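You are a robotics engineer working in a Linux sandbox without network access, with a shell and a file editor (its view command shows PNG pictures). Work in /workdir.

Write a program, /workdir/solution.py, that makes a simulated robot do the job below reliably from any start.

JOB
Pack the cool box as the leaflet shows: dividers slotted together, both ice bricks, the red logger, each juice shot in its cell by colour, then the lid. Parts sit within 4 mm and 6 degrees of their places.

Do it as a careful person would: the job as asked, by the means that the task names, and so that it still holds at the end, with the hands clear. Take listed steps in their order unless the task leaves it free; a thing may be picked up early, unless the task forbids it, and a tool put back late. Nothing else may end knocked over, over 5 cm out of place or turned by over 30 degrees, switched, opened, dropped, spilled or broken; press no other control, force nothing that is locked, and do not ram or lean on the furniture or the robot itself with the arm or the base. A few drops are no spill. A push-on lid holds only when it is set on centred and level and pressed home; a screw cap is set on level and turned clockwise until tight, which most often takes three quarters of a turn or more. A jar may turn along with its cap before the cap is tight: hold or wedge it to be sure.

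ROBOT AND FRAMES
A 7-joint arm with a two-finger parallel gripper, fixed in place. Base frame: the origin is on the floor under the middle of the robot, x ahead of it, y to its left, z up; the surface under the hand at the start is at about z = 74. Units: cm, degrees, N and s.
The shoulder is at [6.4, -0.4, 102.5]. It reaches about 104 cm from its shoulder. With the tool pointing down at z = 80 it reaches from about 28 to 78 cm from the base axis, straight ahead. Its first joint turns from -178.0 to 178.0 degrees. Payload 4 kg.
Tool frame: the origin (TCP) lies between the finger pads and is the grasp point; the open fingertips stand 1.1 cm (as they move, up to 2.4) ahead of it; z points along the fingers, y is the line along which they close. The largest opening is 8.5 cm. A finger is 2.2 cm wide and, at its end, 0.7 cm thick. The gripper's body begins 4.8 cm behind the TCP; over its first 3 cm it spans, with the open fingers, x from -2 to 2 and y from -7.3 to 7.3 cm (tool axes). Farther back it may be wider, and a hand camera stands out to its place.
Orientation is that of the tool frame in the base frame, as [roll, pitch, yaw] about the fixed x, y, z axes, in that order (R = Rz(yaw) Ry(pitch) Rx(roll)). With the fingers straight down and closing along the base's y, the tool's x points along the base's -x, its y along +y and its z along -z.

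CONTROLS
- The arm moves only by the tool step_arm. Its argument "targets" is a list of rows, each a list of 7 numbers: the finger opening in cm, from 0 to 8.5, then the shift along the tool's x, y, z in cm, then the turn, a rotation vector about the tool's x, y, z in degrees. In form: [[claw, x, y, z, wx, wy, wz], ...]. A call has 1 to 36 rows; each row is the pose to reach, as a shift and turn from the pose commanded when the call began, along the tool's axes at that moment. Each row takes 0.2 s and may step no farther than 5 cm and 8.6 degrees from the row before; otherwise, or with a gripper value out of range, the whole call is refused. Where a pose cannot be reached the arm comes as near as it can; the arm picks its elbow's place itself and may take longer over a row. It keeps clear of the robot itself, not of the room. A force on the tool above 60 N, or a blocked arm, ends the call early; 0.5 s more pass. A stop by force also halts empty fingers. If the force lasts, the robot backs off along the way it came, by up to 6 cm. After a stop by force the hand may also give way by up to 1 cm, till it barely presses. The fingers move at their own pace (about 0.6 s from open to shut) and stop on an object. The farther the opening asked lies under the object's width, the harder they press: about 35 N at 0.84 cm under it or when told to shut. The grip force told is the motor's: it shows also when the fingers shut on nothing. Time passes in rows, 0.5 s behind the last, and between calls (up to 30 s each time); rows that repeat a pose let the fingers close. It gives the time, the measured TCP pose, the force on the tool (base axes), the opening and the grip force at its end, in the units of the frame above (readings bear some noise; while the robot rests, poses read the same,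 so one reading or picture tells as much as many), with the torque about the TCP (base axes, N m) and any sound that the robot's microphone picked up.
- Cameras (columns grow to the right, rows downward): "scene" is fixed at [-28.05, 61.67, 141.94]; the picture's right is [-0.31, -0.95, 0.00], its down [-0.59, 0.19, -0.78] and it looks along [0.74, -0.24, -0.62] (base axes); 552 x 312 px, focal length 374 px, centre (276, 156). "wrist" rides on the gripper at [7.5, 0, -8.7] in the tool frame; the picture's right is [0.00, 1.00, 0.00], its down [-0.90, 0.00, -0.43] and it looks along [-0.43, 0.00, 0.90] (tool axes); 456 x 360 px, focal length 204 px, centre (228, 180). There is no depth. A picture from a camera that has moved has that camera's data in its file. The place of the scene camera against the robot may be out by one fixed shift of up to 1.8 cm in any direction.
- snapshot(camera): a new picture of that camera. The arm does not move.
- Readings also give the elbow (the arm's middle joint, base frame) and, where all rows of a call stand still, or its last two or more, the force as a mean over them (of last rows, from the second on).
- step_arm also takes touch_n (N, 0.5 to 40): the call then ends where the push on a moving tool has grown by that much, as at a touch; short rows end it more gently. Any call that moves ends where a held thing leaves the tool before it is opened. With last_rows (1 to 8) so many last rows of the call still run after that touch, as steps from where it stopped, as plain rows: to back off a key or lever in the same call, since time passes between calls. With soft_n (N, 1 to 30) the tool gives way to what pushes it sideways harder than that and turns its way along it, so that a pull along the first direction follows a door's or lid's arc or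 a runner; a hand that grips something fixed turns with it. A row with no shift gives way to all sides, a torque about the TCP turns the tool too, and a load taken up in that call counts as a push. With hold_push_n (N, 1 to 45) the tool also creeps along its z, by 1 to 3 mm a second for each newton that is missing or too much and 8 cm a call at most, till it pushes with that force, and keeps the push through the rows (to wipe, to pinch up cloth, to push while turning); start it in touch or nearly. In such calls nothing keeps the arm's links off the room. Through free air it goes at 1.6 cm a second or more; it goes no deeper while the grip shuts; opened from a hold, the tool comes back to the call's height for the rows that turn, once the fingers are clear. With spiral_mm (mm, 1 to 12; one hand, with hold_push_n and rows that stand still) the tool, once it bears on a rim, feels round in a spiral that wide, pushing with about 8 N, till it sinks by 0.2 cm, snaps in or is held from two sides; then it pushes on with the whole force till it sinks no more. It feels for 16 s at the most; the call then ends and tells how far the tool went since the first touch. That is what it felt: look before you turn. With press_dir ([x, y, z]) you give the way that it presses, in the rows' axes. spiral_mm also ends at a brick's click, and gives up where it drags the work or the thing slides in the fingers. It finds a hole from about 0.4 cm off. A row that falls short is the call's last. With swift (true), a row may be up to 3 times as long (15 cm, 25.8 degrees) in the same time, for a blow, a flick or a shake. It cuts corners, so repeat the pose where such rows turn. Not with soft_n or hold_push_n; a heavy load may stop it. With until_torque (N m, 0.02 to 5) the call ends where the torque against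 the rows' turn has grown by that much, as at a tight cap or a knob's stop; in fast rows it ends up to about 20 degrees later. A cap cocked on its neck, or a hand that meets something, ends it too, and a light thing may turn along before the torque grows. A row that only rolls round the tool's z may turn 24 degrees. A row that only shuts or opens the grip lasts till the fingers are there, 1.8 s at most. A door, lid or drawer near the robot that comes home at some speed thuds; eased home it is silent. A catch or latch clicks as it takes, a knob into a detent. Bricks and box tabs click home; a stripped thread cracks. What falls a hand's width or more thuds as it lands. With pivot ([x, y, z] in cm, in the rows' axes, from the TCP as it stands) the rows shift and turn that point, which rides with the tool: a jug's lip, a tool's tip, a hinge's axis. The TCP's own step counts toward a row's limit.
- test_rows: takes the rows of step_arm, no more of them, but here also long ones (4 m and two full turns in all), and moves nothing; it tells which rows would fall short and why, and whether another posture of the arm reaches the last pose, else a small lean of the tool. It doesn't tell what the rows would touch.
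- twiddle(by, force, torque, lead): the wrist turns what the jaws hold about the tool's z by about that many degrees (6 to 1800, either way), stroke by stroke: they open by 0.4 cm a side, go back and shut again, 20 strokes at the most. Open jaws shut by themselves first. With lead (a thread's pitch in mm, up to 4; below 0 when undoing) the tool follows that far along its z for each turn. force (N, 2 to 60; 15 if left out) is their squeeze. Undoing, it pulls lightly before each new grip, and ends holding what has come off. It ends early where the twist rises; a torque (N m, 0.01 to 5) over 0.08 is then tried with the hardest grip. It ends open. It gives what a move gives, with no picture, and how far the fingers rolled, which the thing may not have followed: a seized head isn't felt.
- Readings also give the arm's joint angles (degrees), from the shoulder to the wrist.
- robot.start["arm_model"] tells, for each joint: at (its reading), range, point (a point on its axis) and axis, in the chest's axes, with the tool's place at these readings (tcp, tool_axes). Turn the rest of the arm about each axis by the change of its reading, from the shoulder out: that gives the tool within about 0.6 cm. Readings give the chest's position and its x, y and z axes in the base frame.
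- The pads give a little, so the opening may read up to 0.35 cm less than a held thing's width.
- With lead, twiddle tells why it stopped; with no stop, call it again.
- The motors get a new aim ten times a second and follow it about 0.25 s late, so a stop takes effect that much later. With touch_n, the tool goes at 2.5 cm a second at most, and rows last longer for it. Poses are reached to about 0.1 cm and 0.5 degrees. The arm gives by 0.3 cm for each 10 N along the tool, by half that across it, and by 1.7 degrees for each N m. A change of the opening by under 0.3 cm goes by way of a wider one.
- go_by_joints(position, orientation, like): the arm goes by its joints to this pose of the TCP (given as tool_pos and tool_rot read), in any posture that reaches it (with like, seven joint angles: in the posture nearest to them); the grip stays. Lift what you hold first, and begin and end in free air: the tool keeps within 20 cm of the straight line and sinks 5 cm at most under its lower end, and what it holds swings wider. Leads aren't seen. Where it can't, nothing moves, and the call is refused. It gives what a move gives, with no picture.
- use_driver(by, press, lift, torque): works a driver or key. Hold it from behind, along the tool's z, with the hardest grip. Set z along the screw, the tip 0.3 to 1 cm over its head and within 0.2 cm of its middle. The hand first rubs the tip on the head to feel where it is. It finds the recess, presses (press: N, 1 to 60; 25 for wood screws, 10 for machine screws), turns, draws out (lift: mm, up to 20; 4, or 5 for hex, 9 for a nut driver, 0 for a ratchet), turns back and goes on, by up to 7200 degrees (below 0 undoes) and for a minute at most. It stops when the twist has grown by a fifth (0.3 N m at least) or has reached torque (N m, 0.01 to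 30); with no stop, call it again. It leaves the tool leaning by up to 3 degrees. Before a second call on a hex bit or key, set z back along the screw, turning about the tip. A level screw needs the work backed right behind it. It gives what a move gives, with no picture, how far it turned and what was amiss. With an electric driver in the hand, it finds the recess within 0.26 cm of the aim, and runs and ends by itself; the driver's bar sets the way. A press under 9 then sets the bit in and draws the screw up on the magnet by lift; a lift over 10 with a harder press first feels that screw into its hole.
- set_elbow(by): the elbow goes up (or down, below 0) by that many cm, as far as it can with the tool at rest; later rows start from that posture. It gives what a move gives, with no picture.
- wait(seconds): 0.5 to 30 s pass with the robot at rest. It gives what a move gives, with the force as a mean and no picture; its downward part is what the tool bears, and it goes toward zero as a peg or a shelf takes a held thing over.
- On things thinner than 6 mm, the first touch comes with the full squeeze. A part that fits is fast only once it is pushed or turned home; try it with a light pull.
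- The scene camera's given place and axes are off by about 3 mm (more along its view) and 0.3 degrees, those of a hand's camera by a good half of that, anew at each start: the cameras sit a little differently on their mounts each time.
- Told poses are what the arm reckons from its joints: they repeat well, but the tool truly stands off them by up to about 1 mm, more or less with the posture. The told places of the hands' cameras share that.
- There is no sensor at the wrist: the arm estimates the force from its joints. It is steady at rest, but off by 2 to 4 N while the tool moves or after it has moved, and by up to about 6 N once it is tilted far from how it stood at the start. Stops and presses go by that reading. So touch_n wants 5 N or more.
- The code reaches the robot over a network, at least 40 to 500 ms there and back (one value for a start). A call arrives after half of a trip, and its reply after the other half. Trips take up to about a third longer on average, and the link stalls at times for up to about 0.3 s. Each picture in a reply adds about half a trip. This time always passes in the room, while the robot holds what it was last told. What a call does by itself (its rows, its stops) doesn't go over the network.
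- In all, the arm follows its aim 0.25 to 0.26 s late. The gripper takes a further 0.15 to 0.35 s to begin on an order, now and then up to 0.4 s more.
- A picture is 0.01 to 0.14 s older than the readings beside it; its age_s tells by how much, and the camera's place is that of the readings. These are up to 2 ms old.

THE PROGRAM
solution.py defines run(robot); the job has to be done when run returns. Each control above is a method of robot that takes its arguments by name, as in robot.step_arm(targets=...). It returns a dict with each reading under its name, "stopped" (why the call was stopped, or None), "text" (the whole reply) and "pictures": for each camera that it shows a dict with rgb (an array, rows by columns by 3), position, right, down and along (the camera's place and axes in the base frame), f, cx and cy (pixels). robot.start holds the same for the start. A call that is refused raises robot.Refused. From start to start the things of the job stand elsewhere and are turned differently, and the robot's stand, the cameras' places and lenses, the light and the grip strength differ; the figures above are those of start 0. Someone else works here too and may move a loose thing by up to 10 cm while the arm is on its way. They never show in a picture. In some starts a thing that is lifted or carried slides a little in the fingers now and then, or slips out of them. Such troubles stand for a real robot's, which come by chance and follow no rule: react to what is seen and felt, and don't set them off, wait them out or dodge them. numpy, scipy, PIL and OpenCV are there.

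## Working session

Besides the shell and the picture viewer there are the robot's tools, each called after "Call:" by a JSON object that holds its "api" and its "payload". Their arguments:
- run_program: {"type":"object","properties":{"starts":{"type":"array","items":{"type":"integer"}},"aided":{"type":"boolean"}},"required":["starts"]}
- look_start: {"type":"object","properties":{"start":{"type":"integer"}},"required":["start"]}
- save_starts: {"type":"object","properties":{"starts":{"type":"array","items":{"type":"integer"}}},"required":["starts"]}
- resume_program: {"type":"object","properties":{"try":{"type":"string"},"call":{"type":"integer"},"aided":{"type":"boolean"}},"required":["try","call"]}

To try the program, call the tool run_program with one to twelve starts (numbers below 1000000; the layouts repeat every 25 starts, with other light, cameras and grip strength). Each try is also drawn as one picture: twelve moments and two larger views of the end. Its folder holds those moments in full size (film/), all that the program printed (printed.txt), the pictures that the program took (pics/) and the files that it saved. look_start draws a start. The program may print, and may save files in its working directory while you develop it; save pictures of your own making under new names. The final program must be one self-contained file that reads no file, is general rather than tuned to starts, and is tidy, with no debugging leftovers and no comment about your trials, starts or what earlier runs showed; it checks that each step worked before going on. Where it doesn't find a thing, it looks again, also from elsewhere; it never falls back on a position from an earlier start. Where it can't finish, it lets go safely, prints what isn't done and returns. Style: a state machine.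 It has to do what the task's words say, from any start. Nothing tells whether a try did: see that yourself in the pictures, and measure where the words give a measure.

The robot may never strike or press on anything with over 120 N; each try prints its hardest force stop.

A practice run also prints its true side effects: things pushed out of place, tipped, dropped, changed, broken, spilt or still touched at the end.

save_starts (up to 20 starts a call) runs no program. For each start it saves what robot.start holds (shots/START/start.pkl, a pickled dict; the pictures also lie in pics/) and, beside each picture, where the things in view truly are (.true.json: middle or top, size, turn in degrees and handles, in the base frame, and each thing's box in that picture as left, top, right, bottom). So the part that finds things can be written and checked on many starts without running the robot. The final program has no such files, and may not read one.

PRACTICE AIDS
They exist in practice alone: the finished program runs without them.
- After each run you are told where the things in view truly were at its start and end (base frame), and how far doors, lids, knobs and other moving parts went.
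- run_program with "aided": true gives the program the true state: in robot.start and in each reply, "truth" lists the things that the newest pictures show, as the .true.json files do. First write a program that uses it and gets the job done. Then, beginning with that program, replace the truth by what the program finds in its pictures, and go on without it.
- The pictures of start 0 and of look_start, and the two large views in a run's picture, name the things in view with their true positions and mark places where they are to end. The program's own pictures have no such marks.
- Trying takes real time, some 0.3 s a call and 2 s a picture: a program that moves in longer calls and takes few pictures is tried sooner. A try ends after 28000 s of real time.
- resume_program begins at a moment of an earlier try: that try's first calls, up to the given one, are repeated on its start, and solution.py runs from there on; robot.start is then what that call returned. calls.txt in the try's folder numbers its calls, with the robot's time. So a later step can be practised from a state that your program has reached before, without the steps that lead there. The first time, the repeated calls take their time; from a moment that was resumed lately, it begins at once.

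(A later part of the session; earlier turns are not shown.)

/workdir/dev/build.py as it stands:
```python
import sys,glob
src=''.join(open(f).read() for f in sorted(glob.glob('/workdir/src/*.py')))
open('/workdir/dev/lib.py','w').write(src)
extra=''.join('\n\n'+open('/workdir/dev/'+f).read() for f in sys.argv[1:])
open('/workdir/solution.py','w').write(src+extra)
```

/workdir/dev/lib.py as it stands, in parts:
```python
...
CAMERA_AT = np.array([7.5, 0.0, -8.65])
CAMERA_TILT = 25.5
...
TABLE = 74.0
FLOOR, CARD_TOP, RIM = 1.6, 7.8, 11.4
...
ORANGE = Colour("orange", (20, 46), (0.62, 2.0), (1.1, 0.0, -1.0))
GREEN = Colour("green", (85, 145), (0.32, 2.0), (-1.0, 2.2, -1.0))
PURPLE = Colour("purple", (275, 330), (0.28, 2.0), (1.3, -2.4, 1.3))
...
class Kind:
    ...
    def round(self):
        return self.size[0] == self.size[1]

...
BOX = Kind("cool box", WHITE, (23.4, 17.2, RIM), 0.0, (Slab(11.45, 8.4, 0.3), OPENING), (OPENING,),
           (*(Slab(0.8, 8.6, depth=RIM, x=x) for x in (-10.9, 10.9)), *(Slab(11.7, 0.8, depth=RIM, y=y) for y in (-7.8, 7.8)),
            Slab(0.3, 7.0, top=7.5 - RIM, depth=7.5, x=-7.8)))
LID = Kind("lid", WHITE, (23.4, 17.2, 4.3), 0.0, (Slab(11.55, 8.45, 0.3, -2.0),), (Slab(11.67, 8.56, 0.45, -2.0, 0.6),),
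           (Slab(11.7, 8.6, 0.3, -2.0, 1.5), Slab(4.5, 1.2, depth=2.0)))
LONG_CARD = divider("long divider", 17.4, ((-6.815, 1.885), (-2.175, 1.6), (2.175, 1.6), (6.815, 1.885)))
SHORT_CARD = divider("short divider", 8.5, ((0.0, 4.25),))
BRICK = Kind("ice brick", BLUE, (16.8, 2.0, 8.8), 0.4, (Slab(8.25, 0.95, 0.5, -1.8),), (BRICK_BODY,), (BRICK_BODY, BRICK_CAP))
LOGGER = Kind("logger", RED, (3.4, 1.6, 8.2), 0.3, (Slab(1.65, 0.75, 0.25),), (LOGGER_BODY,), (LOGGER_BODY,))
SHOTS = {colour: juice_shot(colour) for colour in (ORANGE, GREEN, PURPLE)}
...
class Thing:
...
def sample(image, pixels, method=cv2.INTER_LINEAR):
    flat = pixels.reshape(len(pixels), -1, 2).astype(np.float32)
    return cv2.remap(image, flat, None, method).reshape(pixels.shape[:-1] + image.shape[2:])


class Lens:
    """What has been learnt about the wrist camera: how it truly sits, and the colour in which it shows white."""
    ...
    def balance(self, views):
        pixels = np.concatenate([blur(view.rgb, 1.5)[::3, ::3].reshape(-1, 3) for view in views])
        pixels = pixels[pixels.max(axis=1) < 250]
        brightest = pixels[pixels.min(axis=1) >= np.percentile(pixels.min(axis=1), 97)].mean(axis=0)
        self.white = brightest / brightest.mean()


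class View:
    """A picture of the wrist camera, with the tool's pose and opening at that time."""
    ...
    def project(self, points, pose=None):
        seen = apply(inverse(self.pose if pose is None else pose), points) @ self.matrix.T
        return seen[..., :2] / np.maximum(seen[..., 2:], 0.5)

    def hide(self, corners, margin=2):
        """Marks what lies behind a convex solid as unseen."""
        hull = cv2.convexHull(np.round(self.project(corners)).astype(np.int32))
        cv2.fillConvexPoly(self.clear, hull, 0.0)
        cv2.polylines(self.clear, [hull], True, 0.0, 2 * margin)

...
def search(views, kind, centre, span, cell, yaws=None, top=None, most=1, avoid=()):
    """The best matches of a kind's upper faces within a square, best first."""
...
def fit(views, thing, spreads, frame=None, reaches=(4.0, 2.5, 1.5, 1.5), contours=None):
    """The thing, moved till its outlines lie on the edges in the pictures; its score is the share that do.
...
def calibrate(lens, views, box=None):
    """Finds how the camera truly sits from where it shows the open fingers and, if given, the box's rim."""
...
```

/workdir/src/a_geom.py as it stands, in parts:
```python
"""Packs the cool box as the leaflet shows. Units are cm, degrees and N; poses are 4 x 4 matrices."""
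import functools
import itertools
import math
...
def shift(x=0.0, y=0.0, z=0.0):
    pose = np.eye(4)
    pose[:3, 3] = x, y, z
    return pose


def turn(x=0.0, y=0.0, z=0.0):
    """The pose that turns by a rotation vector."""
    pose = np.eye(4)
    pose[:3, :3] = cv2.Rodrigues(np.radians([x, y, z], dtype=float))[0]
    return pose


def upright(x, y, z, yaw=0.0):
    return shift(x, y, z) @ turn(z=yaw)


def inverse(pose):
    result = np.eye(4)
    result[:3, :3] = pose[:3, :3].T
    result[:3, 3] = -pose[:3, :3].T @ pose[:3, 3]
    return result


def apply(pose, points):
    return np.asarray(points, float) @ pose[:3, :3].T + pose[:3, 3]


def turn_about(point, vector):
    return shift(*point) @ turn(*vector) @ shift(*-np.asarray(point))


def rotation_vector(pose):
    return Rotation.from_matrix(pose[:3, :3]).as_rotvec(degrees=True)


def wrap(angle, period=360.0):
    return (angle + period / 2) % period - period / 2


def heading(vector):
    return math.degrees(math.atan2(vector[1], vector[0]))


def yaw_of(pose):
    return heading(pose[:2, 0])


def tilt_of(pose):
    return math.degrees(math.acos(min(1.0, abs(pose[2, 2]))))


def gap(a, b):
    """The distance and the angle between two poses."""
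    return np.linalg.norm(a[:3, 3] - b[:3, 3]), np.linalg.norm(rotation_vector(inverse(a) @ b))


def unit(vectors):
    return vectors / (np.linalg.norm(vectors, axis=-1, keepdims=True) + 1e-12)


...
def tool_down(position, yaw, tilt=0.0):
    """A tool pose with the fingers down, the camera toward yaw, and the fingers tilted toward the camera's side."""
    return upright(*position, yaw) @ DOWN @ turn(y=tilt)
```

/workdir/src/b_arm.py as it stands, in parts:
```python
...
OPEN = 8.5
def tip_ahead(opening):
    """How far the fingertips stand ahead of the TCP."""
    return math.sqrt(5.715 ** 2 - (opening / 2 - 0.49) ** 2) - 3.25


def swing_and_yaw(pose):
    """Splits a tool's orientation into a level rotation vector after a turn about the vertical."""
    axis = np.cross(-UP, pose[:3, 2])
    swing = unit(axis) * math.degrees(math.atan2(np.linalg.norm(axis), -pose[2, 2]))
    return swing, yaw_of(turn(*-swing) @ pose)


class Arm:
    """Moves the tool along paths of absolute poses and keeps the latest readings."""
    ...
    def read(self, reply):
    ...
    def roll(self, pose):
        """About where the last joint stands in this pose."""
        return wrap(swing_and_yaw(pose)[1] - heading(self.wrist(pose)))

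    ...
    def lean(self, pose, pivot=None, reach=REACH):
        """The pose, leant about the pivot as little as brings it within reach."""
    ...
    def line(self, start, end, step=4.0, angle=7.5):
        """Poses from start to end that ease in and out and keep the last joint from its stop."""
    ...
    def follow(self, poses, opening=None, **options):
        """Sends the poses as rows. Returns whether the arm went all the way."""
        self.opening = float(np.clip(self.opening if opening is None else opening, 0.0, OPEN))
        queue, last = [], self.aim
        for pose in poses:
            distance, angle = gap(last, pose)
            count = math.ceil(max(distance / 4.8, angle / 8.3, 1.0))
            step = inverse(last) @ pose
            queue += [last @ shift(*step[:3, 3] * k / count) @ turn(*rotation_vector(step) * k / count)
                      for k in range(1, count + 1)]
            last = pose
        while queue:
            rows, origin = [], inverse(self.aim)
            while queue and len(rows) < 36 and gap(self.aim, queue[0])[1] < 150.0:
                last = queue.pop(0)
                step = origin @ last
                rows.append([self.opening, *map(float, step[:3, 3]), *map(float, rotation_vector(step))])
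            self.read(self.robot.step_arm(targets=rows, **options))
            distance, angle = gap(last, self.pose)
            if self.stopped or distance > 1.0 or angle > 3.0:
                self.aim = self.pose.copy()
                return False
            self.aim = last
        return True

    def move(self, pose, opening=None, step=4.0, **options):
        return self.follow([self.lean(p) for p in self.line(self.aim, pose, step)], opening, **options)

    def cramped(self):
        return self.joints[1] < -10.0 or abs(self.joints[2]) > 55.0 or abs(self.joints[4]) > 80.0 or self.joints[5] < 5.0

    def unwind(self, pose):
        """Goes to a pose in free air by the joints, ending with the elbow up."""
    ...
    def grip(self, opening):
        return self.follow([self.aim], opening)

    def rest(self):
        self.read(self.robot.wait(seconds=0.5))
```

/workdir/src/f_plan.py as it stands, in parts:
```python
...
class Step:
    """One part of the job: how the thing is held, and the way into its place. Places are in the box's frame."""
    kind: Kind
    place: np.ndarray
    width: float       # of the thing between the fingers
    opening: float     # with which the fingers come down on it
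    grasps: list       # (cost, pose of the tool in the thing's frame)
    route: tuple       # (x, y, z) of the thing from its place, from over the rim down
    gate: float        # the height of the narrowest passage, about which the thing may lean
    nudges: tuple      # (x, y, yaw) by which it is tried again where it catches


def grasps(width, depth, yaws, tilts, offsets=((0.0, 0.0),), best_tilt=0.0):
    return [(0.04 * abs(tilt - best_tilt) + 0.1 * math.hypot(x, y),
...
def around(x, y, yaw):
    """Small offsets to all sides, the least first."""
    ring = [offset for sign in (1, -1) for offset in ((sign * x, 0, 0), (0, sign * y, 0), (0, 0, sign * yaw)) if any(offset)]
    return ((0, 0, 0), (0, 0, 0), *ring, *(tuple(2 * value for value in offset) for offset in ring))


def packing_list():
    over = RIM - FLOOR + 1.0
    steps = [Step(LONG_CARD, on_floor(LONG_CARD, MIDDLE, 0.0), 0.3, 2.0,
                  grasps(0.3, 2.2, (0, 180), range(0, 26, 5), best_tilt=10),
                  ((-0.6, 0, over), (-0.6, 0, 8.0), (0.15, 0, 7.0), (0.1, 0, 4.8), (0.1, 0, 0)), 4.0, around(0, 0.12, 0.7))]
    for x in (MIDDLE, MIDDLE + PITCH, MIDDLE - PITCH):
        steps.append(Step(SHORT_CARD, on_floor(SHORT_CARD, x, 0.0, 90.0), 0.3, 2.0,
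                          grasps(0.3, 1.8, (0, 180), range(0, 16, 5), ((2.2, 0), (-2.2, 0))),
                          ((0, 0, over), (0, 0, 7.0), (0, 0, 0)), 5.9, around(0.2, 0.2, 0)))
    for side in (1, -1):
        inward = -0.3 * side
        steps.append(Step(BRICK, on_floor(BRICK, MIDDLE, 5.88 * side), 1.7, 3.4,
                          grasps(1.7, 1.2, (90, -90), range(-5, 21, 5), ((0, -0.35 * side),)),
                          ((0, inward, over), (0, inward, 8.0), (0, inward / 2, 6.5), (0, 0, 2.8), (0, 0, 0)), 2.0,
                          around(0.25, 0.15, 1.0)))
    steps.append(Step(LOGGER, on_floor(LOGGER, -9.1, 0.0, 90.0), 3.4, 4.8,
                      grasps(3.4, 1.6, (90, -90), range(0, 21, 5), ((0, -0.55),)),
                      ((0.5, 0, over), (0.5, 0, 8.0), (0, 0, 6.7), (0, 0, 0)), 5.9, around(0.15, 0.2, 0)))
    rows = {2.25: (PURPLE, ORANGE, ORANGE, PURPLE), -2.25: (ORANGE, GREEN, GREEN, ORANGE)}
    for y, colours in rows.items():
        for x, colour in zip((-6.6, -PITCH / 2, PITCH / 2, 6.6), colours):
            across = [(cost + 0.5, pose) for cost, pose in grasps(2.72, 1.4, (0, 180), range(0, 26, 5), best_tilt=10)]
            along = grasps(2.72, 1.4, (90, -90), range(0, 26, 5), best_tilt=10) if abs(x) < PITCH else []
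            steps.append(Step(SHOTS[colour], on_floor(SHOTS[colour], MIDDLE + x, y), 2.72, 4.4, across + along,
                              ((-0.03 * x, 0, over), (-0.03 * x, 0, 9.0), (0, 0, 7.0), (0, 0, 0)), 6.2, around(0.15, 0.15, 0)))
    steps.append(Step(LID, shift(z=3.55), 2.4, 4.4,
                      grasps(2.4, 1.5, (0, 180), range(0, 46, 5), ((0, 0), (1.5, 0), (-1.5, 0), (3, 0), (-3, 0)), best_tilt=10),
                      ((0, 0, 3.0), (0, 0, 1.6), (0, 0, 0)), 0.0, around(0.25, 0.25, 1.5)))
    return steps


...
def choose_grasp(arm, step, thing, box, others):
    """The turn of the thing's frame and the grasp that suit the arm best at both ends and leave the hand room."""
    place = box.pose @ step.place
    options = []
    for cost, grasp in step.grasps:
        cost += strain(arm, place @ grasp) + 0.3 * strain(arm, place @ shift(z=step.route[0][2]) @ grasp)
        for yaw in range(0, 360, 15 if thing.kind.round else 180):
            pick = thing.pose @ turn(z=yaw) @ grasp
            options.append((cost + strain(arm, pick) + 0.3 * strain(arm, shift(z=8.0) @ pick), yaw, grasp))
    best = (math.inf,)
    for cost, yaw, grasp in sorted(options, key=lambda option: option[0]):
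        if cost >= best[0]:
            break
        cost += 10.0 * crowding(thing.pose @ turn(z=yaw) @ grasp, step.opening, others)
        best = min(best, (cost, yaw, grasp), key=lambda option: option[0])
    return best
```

```bash
cd /workdir && python3 - <<'EOF'
import re
p='src/a_geom.py'; s=open(p).read()
s=s.replace("import functools\n","import enum\nimport functools\n")
s=s.replace('''def unit(vectors):''','''def blend(a, b, part):
    step = inverse(a) @ b
    return a @ shift(*step[:3, 3] * part) @ turn(*rotation_vector(step) * part)


def unit(vectors):''')
open(p,'w').write(s)
p='src/b_arm.py'; s=open(p).read()
old=s[s.index("        queue, last = [], self.aim"):s.index("    def move(self")]
new='''        queue = []
        for a, b in zip([self.aim, *poses], poses):
            distance, angle = gap(a, b)
            count = math.ceil(max(distance / 4.8, angle / 8.3, 1.0))
            queue += [blend(a, b, k / count) for k in range(1, count + 1)]
        while queue:
            path = [self.aim]
            while queue and len(path) <= 36 and gap(self.aim, queue[0])[1] < 150.0:
                path.append(queue.pop(0))
            steps = [inverse(self.aim) @ pose for pose in path[1:]]
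            rows = [[self.opening, *step[:3, 3].tolist(), *rotation_vector(step).tolist()] for step in steps]
            self.read(self.robot.step_arm(targets=rows, **options))
            self.aim = self.nearest(path) if self.stopped else path[-1]
            distance, angle = gap(self.aim, self.pose)
            astray = distance > 1.0 or angle > 3.0
            if astray:
                self.aim = self.pose.copy()
            if astray or self.stopped:
                return False
        return True

    def nearest(self, path):
        """The pose on the path that is nearest to the tool."""
        poses = [blend(a, b, part) for a, b in zip(path, path[1:]) for part in np.linspace(0, 1, 6)]
        return min(poses, key=lambda pose: np.dot(gap(pose, self.pose), [1.0, 0.1]))

'''
s=s.replace(old,new)
open(p,'w').write(s)
p='src/f_plan.py'; s=open(p).read()
s=s.replace("    return best\n","    return best[1:]\n")
open(p,'w').write(s)
EOF
cat > src/g_job.py <<'EOF'


# ------------------------------------------------------------------ the state machine

CLEAR = TABLE + 18.5        # the empty hand travels with its TCP this high
CARRIED = TABLE + 13.3      # and a carried thing with its lowest corner this high
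SURE = 0.33                 # the least score of a search that is believed


class State(enum.Enum):
    SURVEY = enum.auto()
    CHOOSE = enum.auto()
    LOCATE = enum.auto()
    AIM = enum.auto()
    PICK = enum.auto()
    CARRY = enum.auto()
    ALIGN = enum.auto()
    INSERT = enum.auto()
    RELEASE = enum.auto()
    CHECK = enum.auto()
    RETRY = enum.auto()
    FINISH = enum.auto()
    END = enum.auto()


def raised(pose, height):
    return shift(z=max(0.0, height - pose[2, 3])) @ pose


def facing_pocket(views, box):
    """The box's frame, turned so that the logger's dark pocket lies at -x."""
    def brightness(pose, x, z):
        points = apply(pose, [[(x, y, z - RIM) for y in np.linspace(-1.2, 1.2, 5)]])
        return sum(np.log(sample(view.rgb.mean(axis=2), view.project(points)) + 5).mean() for view in views)

    poses = box.pose, box.pose @ turn(z=180.0)
    return Thing(BOX, max(poses, key=lambda pose: brightness(pose, -7.8, 7.5) - brightness(pose, -8.8, 6.6)), box.score)


class Packer:
    """Each state is the method of its name; it returns the state that comes next."""

    def __init__(self, robot):
        self.robot, self.arm, self.lens = robot, Arm(robot), Lens()
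        self.steps = packing_list()
        self.box = None
        self.things = []        # what stands outside the box
        self.thing = None       # the one in work
        self.grasp = None       # the tool's pose in that thing's frame
        self.holding = False
        self.tries = self.catches = 0

    def run(self):
        state = State.SURVEY
        while state is not State.END:
            state = getattr(self, state.name.lower())()

    @property
    def step(self):
        return self.steps[0]

    def wanted(self, kind):
        return sum(step.kind is kind for step in self.steps)

    # ---- moving and looking

    def travel(self, pose, opening=None):
        """Takes the empty hand up, across and down to a pose."""
        arm = self.arm
        if arm.aim[2, 3] < CLEAR - 0.5:
            arm.move(raised(arm.aim, CLEAR))
        over = arm.lean(raised(pose, CLEAR))
        if arm.cramped() and arm.unwind(raised(over, CLEAR + 10.0)):
            arm.grip(opening)
        return arm.follow(arm.way(arm.aim, over) + arm.way(over, pose), opening)

    def snap(self):
        picture = self.robot.snapshot(camera="wrist")["pictures"]["wrist"]
        return View(self.lens, picture, self.arm.pose, self.arm.width)

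    def look_from(self, x, y, height=28.5, roll=0.0, tilt=20.0):
        place = np.array([x, y, TABLE + height])
        pose = tool_down(place, heading(place - self.arm.shoulder) + roll, tilt) @ shift(*-CAMERA_AT)
        self.travel(self.arm.lean(pose, place), OPEN)
        return self.snap()

    def ahead(self, bearing, distance):
        return apply(upright(*self.arm.shoulder, bearing), [distance, 0.0, 0.0])

    def scan(self, views, middle, spread):
        """Adds views from high up, by their bearings, till they cover this fan."""
        now = heading(self.arm.aim[:3, 3] - self.arm.shoulder)
        bearings = [bearing for bearing in range(-168, 169, 24) if abs(bearing - middle) <= spread and bearing not in views]
        for bearing in sorted(bearings, reverse=now > middle):
            views[bearing] = self.look_from(*self.ahead(bearing, 47.0)[:2], 50.0, tilt=CAMERA_TILT)

    def follow_box(self, views):
        """Measures the box anew, also if it was moved. Returns whether it was seen."""
        box = fit(views, self.box, [0.4, 0.4, 0, 0, 0, 1.5], reaches=(7.0, 4.0, 2.5, 1.5, 1.5))
        if box.score < 0.6:
            yaw = yaw_of(box.pose)
            found = search(views, BOX, self.box.place, 14.0, 0.25, (yaw - 60.0, yaw + 60.0))
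            box = max([box] + [fit(views, other, [0.4, 0.4, 0, 0, 0, 1.5]) for other in found], key=lambda box: box.score)
        if box.score > 0.4:
            self.box = box
        return box.score > 0.4

    def note(self, views, kind, centre, span, cell):
        """Replaces what was known of the things of a kind within a square."""
        self.things = [thing for thing in self.things
                       if thing.kind is not kind or np.abs(thing.place - centre)[:2].max() > span - 3.0]
        avoid = [self.box] + [thing for thing in self.things if thing.kind is LONG_CARD and kind is SHORT_CARD]
        found = [thing for thing in search(views, kind, centre, span, cell, most=self.wanted(kind), avoid=avoid)
                 if thing.score > (0.5 if kind is LID else SURE)]
        self.things = [thing for thing in self.things if thing.kind is not kind or not any(map(thing.overlaps, found))] + found
        return found

    # ---- carrying

    def holds(self):
        return abs(self.arm.width - self.step.width) < (0.2 if self.step.width < 1.0 else 0.45)

    def tool_for(self, pose, pivot_height=0.0):
        """The tool's pose that brings the held thing to a pose, leaning it if the arm needs that."""
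        return self.arm.lean(pose @ self.grasp, apply(pose, [0.0, 0.0, pivot_height - self.step.kind.height]))

    def over_all(self, tool):
        """The tool's pose, lifted till the held thing clears everything."""
        for _ in range(3):
            tool = self.arm.lean(tool)
            lowest = apply(tool @ inverse(self.grasp), self.step.kind.corners)[:, 2].min()
            tool = shift(z=max(0.0, CARRIED - lowest)) @ tool
        return tool

    def on_route(self, offset):
        """The tool's pose that holds the thing at this offset from its place."""
        x, y, yaw = self.step.nudges[self.catches]
        pose = self.box.pose @ shift(x, y) @ shift(*offset) @ self.step.place @ turn(z=yaw)
        return self.tool_for(pose, max(0.0, self.step.gate - offset[2]))

    def height_left(self):
        return (self.arm.pose @ inverse(self.grasp))[2, 3] - (self.box.pose @ self.step.place)[2, 3]

    def measure_grasp(self, view):
        """Finds how the thing lies in the fingers."""
        kind = self.step.kind
        thing = Thing(kind, view.tool @ inverse(self.grasp))
        frame = thing.pose @ upright(*apply(self.grasp, [0, 0, tip_ahead(view.opening) - 0.7]), swing_and_yaw(self.grasp)[1])
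        spreads, contours = np.array(self.step.play), kind.contours + kind.held
        near = fit([view], thing, spreads, frame, contours=contours)
        far = fit([view], thing, 2 * spreads, frame, (16.0, 10.0, 6.0, 4.0, 2.5, 1.5, 1.5), contours)
        best = far if far.score > near.score + 0.15 else near
        if best.score > 0.4:
            self.grasp = inverse(best.pose) @ view.tool

    # ---- the states

    def survey(self):
        """Finds the box and all that is still to be packed."""
        views = {}
        bearing = heading((self.box.place if self.box else self.arm.aim[:3, 3]) - self.arm.shoulder)
        for spread in (36.0, 60.0, 96.0):
            self.scan(views, bearing, spread)
            if not self.box:
                self.lens.balance(views.values())
                calibrate(self.lens, list(views.values()))
            boxes = search(list(views.values()), BOX, self.ahead(bearing, 20.0), 75.0, 0.4)
            if boxes and boxes[0].score > 0.45:
                break
        else:
            return State.FINISH
        box = boxes[0]
        self.scan(views, heading(box.place - self.arm.shoulder), 58.0)
        views = list(views.values())
        close = [self.look_from(*box.place[:2], 32.0, roll) for roll in ((0.0,) if self.box else (75.0, 0.0, -75.0))]
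        box = fit(close, box, [0.5, 0.5, 0, 0, 0, 2.0], reaches=(7.0, 4.0, 2.5, 1.5))
        if not self.box:
            self.box = facing_pocket(close, calibrate(self.lens, views + close, box))
        else:
            self.box = Thing(BOX, box.pose @ turn(z=180.0 * (gap(box.pose, self.box.pose)[1] > 90.0)), box.score)
        self.things = []
        for kind in dict.fromkeys(step.kind for step in self.steps):
            self.note(views, kind, self.box.place, 55.0, 0.25)
        return State.CHOOSE

    def choose(self):
        """Takes up the next step of the leaflet, with the thing that was seen best."""
        if not self.steps:
            return State.FINISH
        things = [thing for thing in self.things if thing.kind is self.step.kind]
        if not things:
            return State.RETRY
        self.thing = max(things, key=lambda thing: thing.score)
        return State.LOCATE

    def locate(self):
        """Looks at the thing from straight above, following it if it was moved."""
        for _ in range(3):
            expected = self.thing.place
            self.overhead = self.look_from(*expected[:2])
            found = self.note([self.overhead], self.step.kind, expected, 14.0, 0.16)
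            if not found:
                break
            self.thing = min(found, key=lambda thing: np.linalg.norm(thing.place - expected))
            if np.linalg.norm(self.thing.place - expected) < 2.5:
                return State.AIM
        return State.RETRY

    def aim(self):
        """Brings the hand over the thing and measures it from there."""
        self.things.remove(self.thing)
        yaw, self.grasp = choose_grasp(self.arm, self.step, self.thing, self.box, [self.box, *self.things])
        thing = Thing(self.step.kind, self.thing.pose @ turn(z=yaw))
        self.travel(self.arm.lean(raised(shift(z=5.0) @ thing.pose @ self.grasp, TABLE + RIM + 3.5)), OPEN)
        view = self.snap()
        self.thing = fit([self.overhead, view], thing, [0.5, 0.5, 0.5, 0, 0, 4.0], reaches=(7.0, 4.0, 2.5, 1.5, 1.5))
        if fit([view], self.thing, [0.05, 0.05, 0, 0, 0, 0.3], reaches=(1.5,)).score < 0.25:
            self.tries += 1
            return State.LOCATE if self.tries < 8 else State.FINISH
        return State.PICK

    def pick(self):
        arm, step = self.arm, self.step
        tips = [0.0, 0.0, tip_ahead(step.width)]
        target = self.thing.pose @ self.grasp
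        target = arm.lean(target, apply(target, tips))
        near = shift(z=1.0 - apply(self.grasp, tips)[2]) @ target
        arm.grip(step.opening)
        if arm.follow(arm.way(arm.aim, near, 1.0), touch_n=12.0):
            trim = 0.7 * (apply(near, tips) - apply(arm.pose, tips))
            arm.follow(arm.way(arm.aim, shift(*trim) @ target, 0.45), touch_n=9.0)
        if gap(arm.pose, target)[0] < 0.6:
            arm.grip(0.0)
            self.holding = self.holds()
        if not self.holding:
            arm.grip(step.opening)
            self.tries += 1
            return State.LOCATE if self.tries < 8 else State.FINISH
        miss = inverse(self.thing.pose @ self.grasp) @ arm.pose
        x, _, z = apply(miss, tips) - tips
        self.grasp = self.grasp @ shift(x, 0.0, z) @ turn_about(tips, [0.0, rotation_vector(miss)[1], 0.0])
        self.catches = 0
        return State.CARRY

    def carry(self):
        arm = self.arm
        start = arm.aim @ inverse(self.grasp)
        rise = CARRIED + self.step.kind.height - start[2, 3]
        lift = [self.tool_for(shift(z=z) @ start) for z in (0.4, 1.2, *np.linspace(2.5, rise, 5))]
        hover = self.on_route(self.step.route[0])
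        across = [self.over_all(pose) for pose in arm.line(lift[-1], self.over_all(hover), 3.0)]
        arm.follow(lift + across + arm.way(across[-1], hover))
        return State.ALIGN if self.holds() else State.RETRY

    def align(self):
        """Measures the thing in the fingers and the box under it in one picture."""
        view = self.snap()
        if self.step.play:
            self.measure_grasp(view)
        if self.step.kind is not LID:
            view.hide(apply(view.tool @ inverse(self.grasp), self.step.kind.corners), 4)
            before = self.box
            if not self.follow_box([view]):
                return State.RETRY
            if gap(before.pose, self.box.pose)[0] > 1.5:
                return State.CARRY
        return State.INSERT

    def insert(self):
        """Lowers the thing gently along its route; where it catches, it goes back up for another try."""
        arm, step = self.arm, self.step
        bottom = apply(inverse(self.grasp), [0.0, 0.0, -step.kind.height])
        route = np.array(step.route, float)
        arm.move(self.on_route(route[0]))
        for start, end in zip(route, route[1:]):
            trim = np.clip(apply(arm.aim, bottom) - apply(arm.pose, bottom), -0.2, 0.2) * [0.7, 0.7, 0.0]
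            offsets = np.linspace(start, end, math.ceil(np.linalg.norm(end - start) / 0.33) + 1)[1:]
            if not arm.follow([shift(*trim) @ self.on_route(offset) for offset in offsets], touch_n=7.5):
                break
        if not self.holds():
            return State.RETRY
        left = self.height_left()
        if left < step.seated:
            return State.RELEASE
        arm.follow([self.on_route(offset) for offset in route[::-1] if offset[2] > min(left + 0.3, route[0, 2] - 0.1)])
        self.catches += 1
        return State.ALIGN if self.catches < len(step.nudges) else State.RETRY

    def release(self):
        arm = self.arm
        if self.step.kind is LID:
            arm.press(25.0)
        self.let_go()
        return State.CHECK

    def let_go(self):
        arm = self.arm
        up = (arm.aim @ inverse(self.grasp))[:3, 2]
        arm.grip(self.step.width + 0.7)
        arm.move(shift(*up * 3.5) @ arm.aim, step=1.2)
        self.holding = False

    def check(self):
        """Looks from two sides whether the thing sits in its place."""
        step = self.step
        spots = apply(self.box.pose, [step.place[:3, 3] / 2 + [4.5 * side, 4.5 * side, 0.0] for side in (1, -1)])
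        views = [self.look_from(x, y, 31.0) for x, y, _ in spots]
        if step.kind is not LID:
            self.follow_box(views)
        self.steps.pop(0)
        self.tries = 0
        return State.CHOOSE

    def retry(self):
        self.tries += 3
        if self.holding and self.holds():
            return State.FINISH
        self.holding = False
        return State.SURVEY if self.tries < 8 else State.FINISH

    def finish(self):
        self.arm.move(raised(self.arm.aim, TABLE + 32.0))
        if self.steps:
            print("Not done:", ", ".join(step.kind.name for step in self.steps))
        else:
            print("The cool box is packed and shut.")
        return State.END


def run(robot):
    Packer(robot).run()
EOF
python3 - <<'EOF'
p='/workdir/src/b_arm.py'; s=open(p).read()
s=s.replace('''    def move(self, pose, opening=None, step=4.0, **options):
        return self.follow([self.lean(p) for p in self.line(self.aim, pose, step)], opening, **options)
''','''    def way(self, start, end, step=4.0):
        return [self.lean(pose) for pose in self.line(start, end, step)]

    def move(self, pose, opening=None, step=4.0, **options):
        return self.follow(self.way(self.aim, pose, step), opening, **options)
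''')
s=s.replace('''    def rest(self):
        self.read(self.robot.wait(seconds=0.5))
''','''    def press(self, force):
        """Pushes straight down with this force for a moment."""
        self.follow([self.aim] * 10, hold_push_n=force, press_dir=(-self.aim[2, :3]).tolist())
        self.aim = self.pose.copy()
''')
open(p,'w').write(s)
p='/workdir/src/f_plan.py'; s=open(p).read()
s=s.replace('''    nudges: tuple      # (x, y, yaw) by which it is tried again where it catches
''','''    nudges: tuple      # (x, y, yaw) by which it is tried again where it catches
    play: tuple = ()   # how far it may shift and turn in the fingers, if the camera can tell
    seated: float = 1.0  # from this height over its place it settles by itself
''')
s=s.replace("4.0, around(0, 0.12, 0.7))]","4.0, around(0, 0.12, 0.7),\n                  (0.15, 0.04, 0.3, 0.4, 2.0, 0.4))]")
s=s.replace("5.9, around(0.2, 0.2, 0)))","5.9, around(0.2, 0.2, 0), seated=2.3))")
s=s.replace("around(0.25, 0.15, 1.0)))","around(0.25, 0.15, 1.0), (0.15, 0.04, 0.3, 0.4, 3.0, 3.0)))")
s=s.replace("5.9, around(0.15, 0.2, 0)))","5.9, around(0.15, 0.2, 0),\n                      (0.15, 0.04, 0.3, 0.4, 2.0, 0.4)))")
s=s.replace("0.0, around(0.25, 0.25, 1.5)))","0.0, around(0.25, 0.25, 1.5),\n                      (0.3, 0.1, 0.3, 1.0, 3.0, 0.5), 0.45))")
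open(p,'w').write(s)
EOF
cat > dev/log.py <<'EOF'
# ---- dev logging
import pickle,time,traceback
np.set_printoptions(precision=2,suppress=True,linewidth=200)
_NAMES={'cool box':BOX,'lid':LID,'long':LONG_CARD,'short':SHORT_CARD,'brick':BRICK,'logger':LOGGER,'orange':SHOTS[ORANGE],'green':SHOTS[GREEN],'purple':SHOTS[PURPLE]}
def _kind(n):
    for k,v in _NAMES.items():
        if k in n: return v
def run(robot):
    log=open('log.txt','w'); recs=[]; S=dict(n=0,truth=[],state='',known=[])
    def P(*x): print(*x,file=log,flush=True)
    def both(*x): P(*x); print(*x)
    class Spy:
        start=robot.start; Refused=robot.Refused
        def __getattr__(self,name):
            def call(**k):
                S['n']+=1; r=getattr(robot,name)(**k)
                if name=='snapshot':
                    S['truth']=r.get('truth',[]); a=p.arm
                    recs.append(dict(call=S['n'],name=S['state'],step=16-len(p.steps),pic={k:v for k,v in r['pictures']['wrist'].items() if k!='rgb'},pose=a.pose,aim=a.aim,width=a.width,truth=S['truth'],grasp=p.grasp,box=p.box and p.box.pose,thing=p.thing and p.thing.pose,error=p.lens.error,white=p.lens.white,holding=p.holding))
                elif r['stopped'] or r.get('sound') or np.linalg.norm(r['force'])>12:
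                    P('    call',S['n'],(r['stopped'] or '')[:90],np.array(r['force']),r['grip_width'],r.get('sound') or '')
                extra=set(r)-{'stopped','text','t','tool_pos','tool_rot','force','ft_torque','grip_width','finger_force','joint angles','elbow','chest position','chest axes','truth','pictures'}
                if extra and name!='snapshot': P('    extra',S['n'],{k:r[k] for k in extra})
                return r
            return call
    def vs_truth(t,frame=None):
        c=apply(t.pose,[0,0,-t.kind.height/2]); T=[u for u in S['truth'] if _kind(u['name']) is t.kind]
        if not T: return ''
        u=min(T,key=lambda u:np.linalg.norm(c-u['centre'])); R=(t.pose if frame is None else frame)[:3,:3]
        return f"err{R.T@(c-u['centre'])} yaw{0 if t.kind.round else wrap(yaw_of(t.pose)-u['yaw'],180):.1f} tilt{tilt_of(t.pose):.1f}/{u['tilt']}"
    g=globals(); fit0,search0=g['fit'],g['search']
    def fit1(views,thing,*a,**k):
        r=fit0(views,thing,*a,**k); d=inverse(thing.pose)@r.pose
        P(f'      fit {r.kind.name[:9]} {r.score:.2f} d{d[:3,3]}{rotation_vector(d)}',vs_truth(r)); return r
    def search1(views,kind,*a,**k):
        r=search0(views,kind,*a,**k); P(f'      search {kind.name[:9]}',*[f'{t.score:.2f}{t.place[:2]}' for t in r]); return r
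    g['fit'],g['search']=fit1,search1
    p=Packer(Spy()); state=State.SURVEY; t0=time.time(); notes=[]
    try:
        while state is not State.END:
            S['state']=state.name.lower(); st=p.steps[0] if p.steps else None; k=16-len(p.steps); n0=S['n']
            P(f"{state.name} {k} {st.kind.name if st else ''} call {n0} t {p.arm.reply['t']}")
            exp=p.thing and p.thing.place
            new=getattr(p,state.name.lower())()
            if state is State.LOCATE and new is State.AIM and np.linalg.norm(p.thing.place-exp)>1.5: notes.append(f'{k}:moved{np.linalg.norm(p.thing.place-exp):.0f}')
            if state is State.PICK: P('    width',p.arm.width,'tilt',round(tilt_of(p.grasp)),'roll',round(p.arm.roll(p.arm.pose)),'lean',round(tilt_of(p.arm.pose@inverse(p.grasp)),1))
            if state is State.ALIGN: P('    held',vs_truth(Thing(st.kind,p.arm.pose@inverse(p.grasp)),p.box.pose),'w',p.arm.width)
            if state is State.INSERT:
                P(f'    left {p.height_left():.2f}',p.arm.force,'lean',round(tilt_of(p.arm.pose@inverse(p.grasp)),1))
                if new is not State.RELEASE: notes.append(f'{k}:catch')
            if state is State.CHECK:
                B=[u for u in S['truth'] if 'cool box' in u['name']]; B=upright(*B[0]['centre'][:2],85.4,yaw_of(p.box.pose)+wrap(B[0]['yaw']-yaw_of(p.box.pose),180)) if B else p.box.pose
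                r=vs_truth(Thing(st.kind,B@st.place),B); P('    placed',r)
            nxt={State.SURVEY:State.CHOOSE,State.LOCATE:State.AIM,State.AIM:State.PICK,State.PICK:State.CARRY,State.CARRY:State.ALIGN,State.ALIGN:State.INSERT,State.RELEASE:State.CHECK,State.CHECK:State.CHOOSE}
            if nxt.get(state,new) is not new or new is State.RETRY: notes.append(f'{k}:{state.name}>{new.name}@{S["n"]}')
            state=new
    except Exception:
        both(traceback.format_exc()[-700:])
    finally:
        both('notes',*notes,'| t',p.arm.reply['t'],'calls',S['n'],'real',round(time.time()-t0))
        pickle.dump(dict(start={k:v for k,v in robot.start.items() if k!='pictures'},recs=recs),open('data.pkl','wb'))
EOF
python3 dev/build.py log.py && python3 -c "import solution"
```

```text
(no output)
```

Call:
{"api": "run_program", "payload": {"starts": [7], "aided": true}}

```text
start 7: the program ran to its end; ended at 444 s after 223 calls; force stops 0; side effects: cool logger is still touched; picture: runs/016_start7/film.png
truly, at the start (base frame, cm): white cool box middle [50.4, 42.0, 79.7], turned 51.0 degrees; white foam lid middle [34.1, 65.0, 76.1], turned 147.0 degrees; long card divider middle [21.1, 56.3, 77.9], turned -40.0 degrees; short card divider middle [14.4, 57.2, 77.9], turned -40.0 degrees; short card divider middle [23.2, 49.9, 77.9], turned -40.0 degrees; short card divider middle [12.1, 54.5, 77.9], turned -40.0 degrees; red temperature logger middle [34.4, 34.4, 78.1], turned -174.0 degrees; blue ice brick middle [66.1, 24.2, 78.8], turned -46.0 degrees; blue ice brick middle [70.4, 28.3, 78.8], turned -46.0 degrees; orange juice shot middle [58.9, 21.0, 78.6], turned -46.0 degrees; green juice shot middle [49.8, 20.0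, 78.6], turned -9.0 degrees; green juice shot middle [64.4, 14.0, 78.6], turned -52.0 degrees; orange juice shot middle [77.8, 3.3, 78.2], turned -37.0 degrees; purple juice shot middle [53.7, 16.0, 78.6], turned 102.0 degrees; orange juice shot middle [57.6, 12.0, 78.6], turned 139.0 degrees; orange juice shot middle [55.0, 25.0, 78.6], turned 176.0 degrees
truly, at the end (base frame, cm): white cool box middle [49.6, 41.1, 79.7], turned 51.0 degrees; white foam lid middle [34.1, 65.0, 76.1], turned 147.0 degrees; long card divider middle [50.4, 42.0, 78.7], turned -129.0 degrees; short card divider middle [50.4, 42.0, 78.7], turned 141.0 degrees; short card divider middle [47.7, 38.5, 78.7], turned 141.0 degrees; short card divider middle [53.3, 45.5, 78.7], turned 141.0 degrees; red temperature logger middle [44.4, 34.3, 101.4], turned 141.0 degrees; blue ice brick middle [55.0, 38.4, 80.0], turned -129.0 degrees; blue ice brick middle [45.9, 45.9, 80.0], turned -129.0 degrees; orange juice shot middle [58.9, 21.0, 78.6], turned -46.0 degrees; green juice shot middle [49.8, 20.0, 78.6], turned -9.0 degrees; green juice shot middle [64.4, 14.0, 78.6], turned -52.0 degrees; orange juice shot middle [77.8, 3.3, 78.2], turned -37.0 degrees; purple juice shot middle [53.7, 16.0, 78.6], turned 102.0 degrees; orange juice shot middle [57.6, 12.0, 78.6], turned 139.0 degrees; orange juice shot middle [55.0, 25.0, 78.6], turned 176.0 degrees
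Not done: logger, purple juice shot, orange juice shot, orange juice shot, purple juice shot, orange juice shot, green juice shot, green juice shot, orange juice shot, lid
notes 6:catch 6:catch 6:catch 6:catch 6:catch 6:catch 6:catch 6:catch 6:catch 6:catch 6:INSERT>RETRY@222 | t 443.9 calls 223 real 414
```

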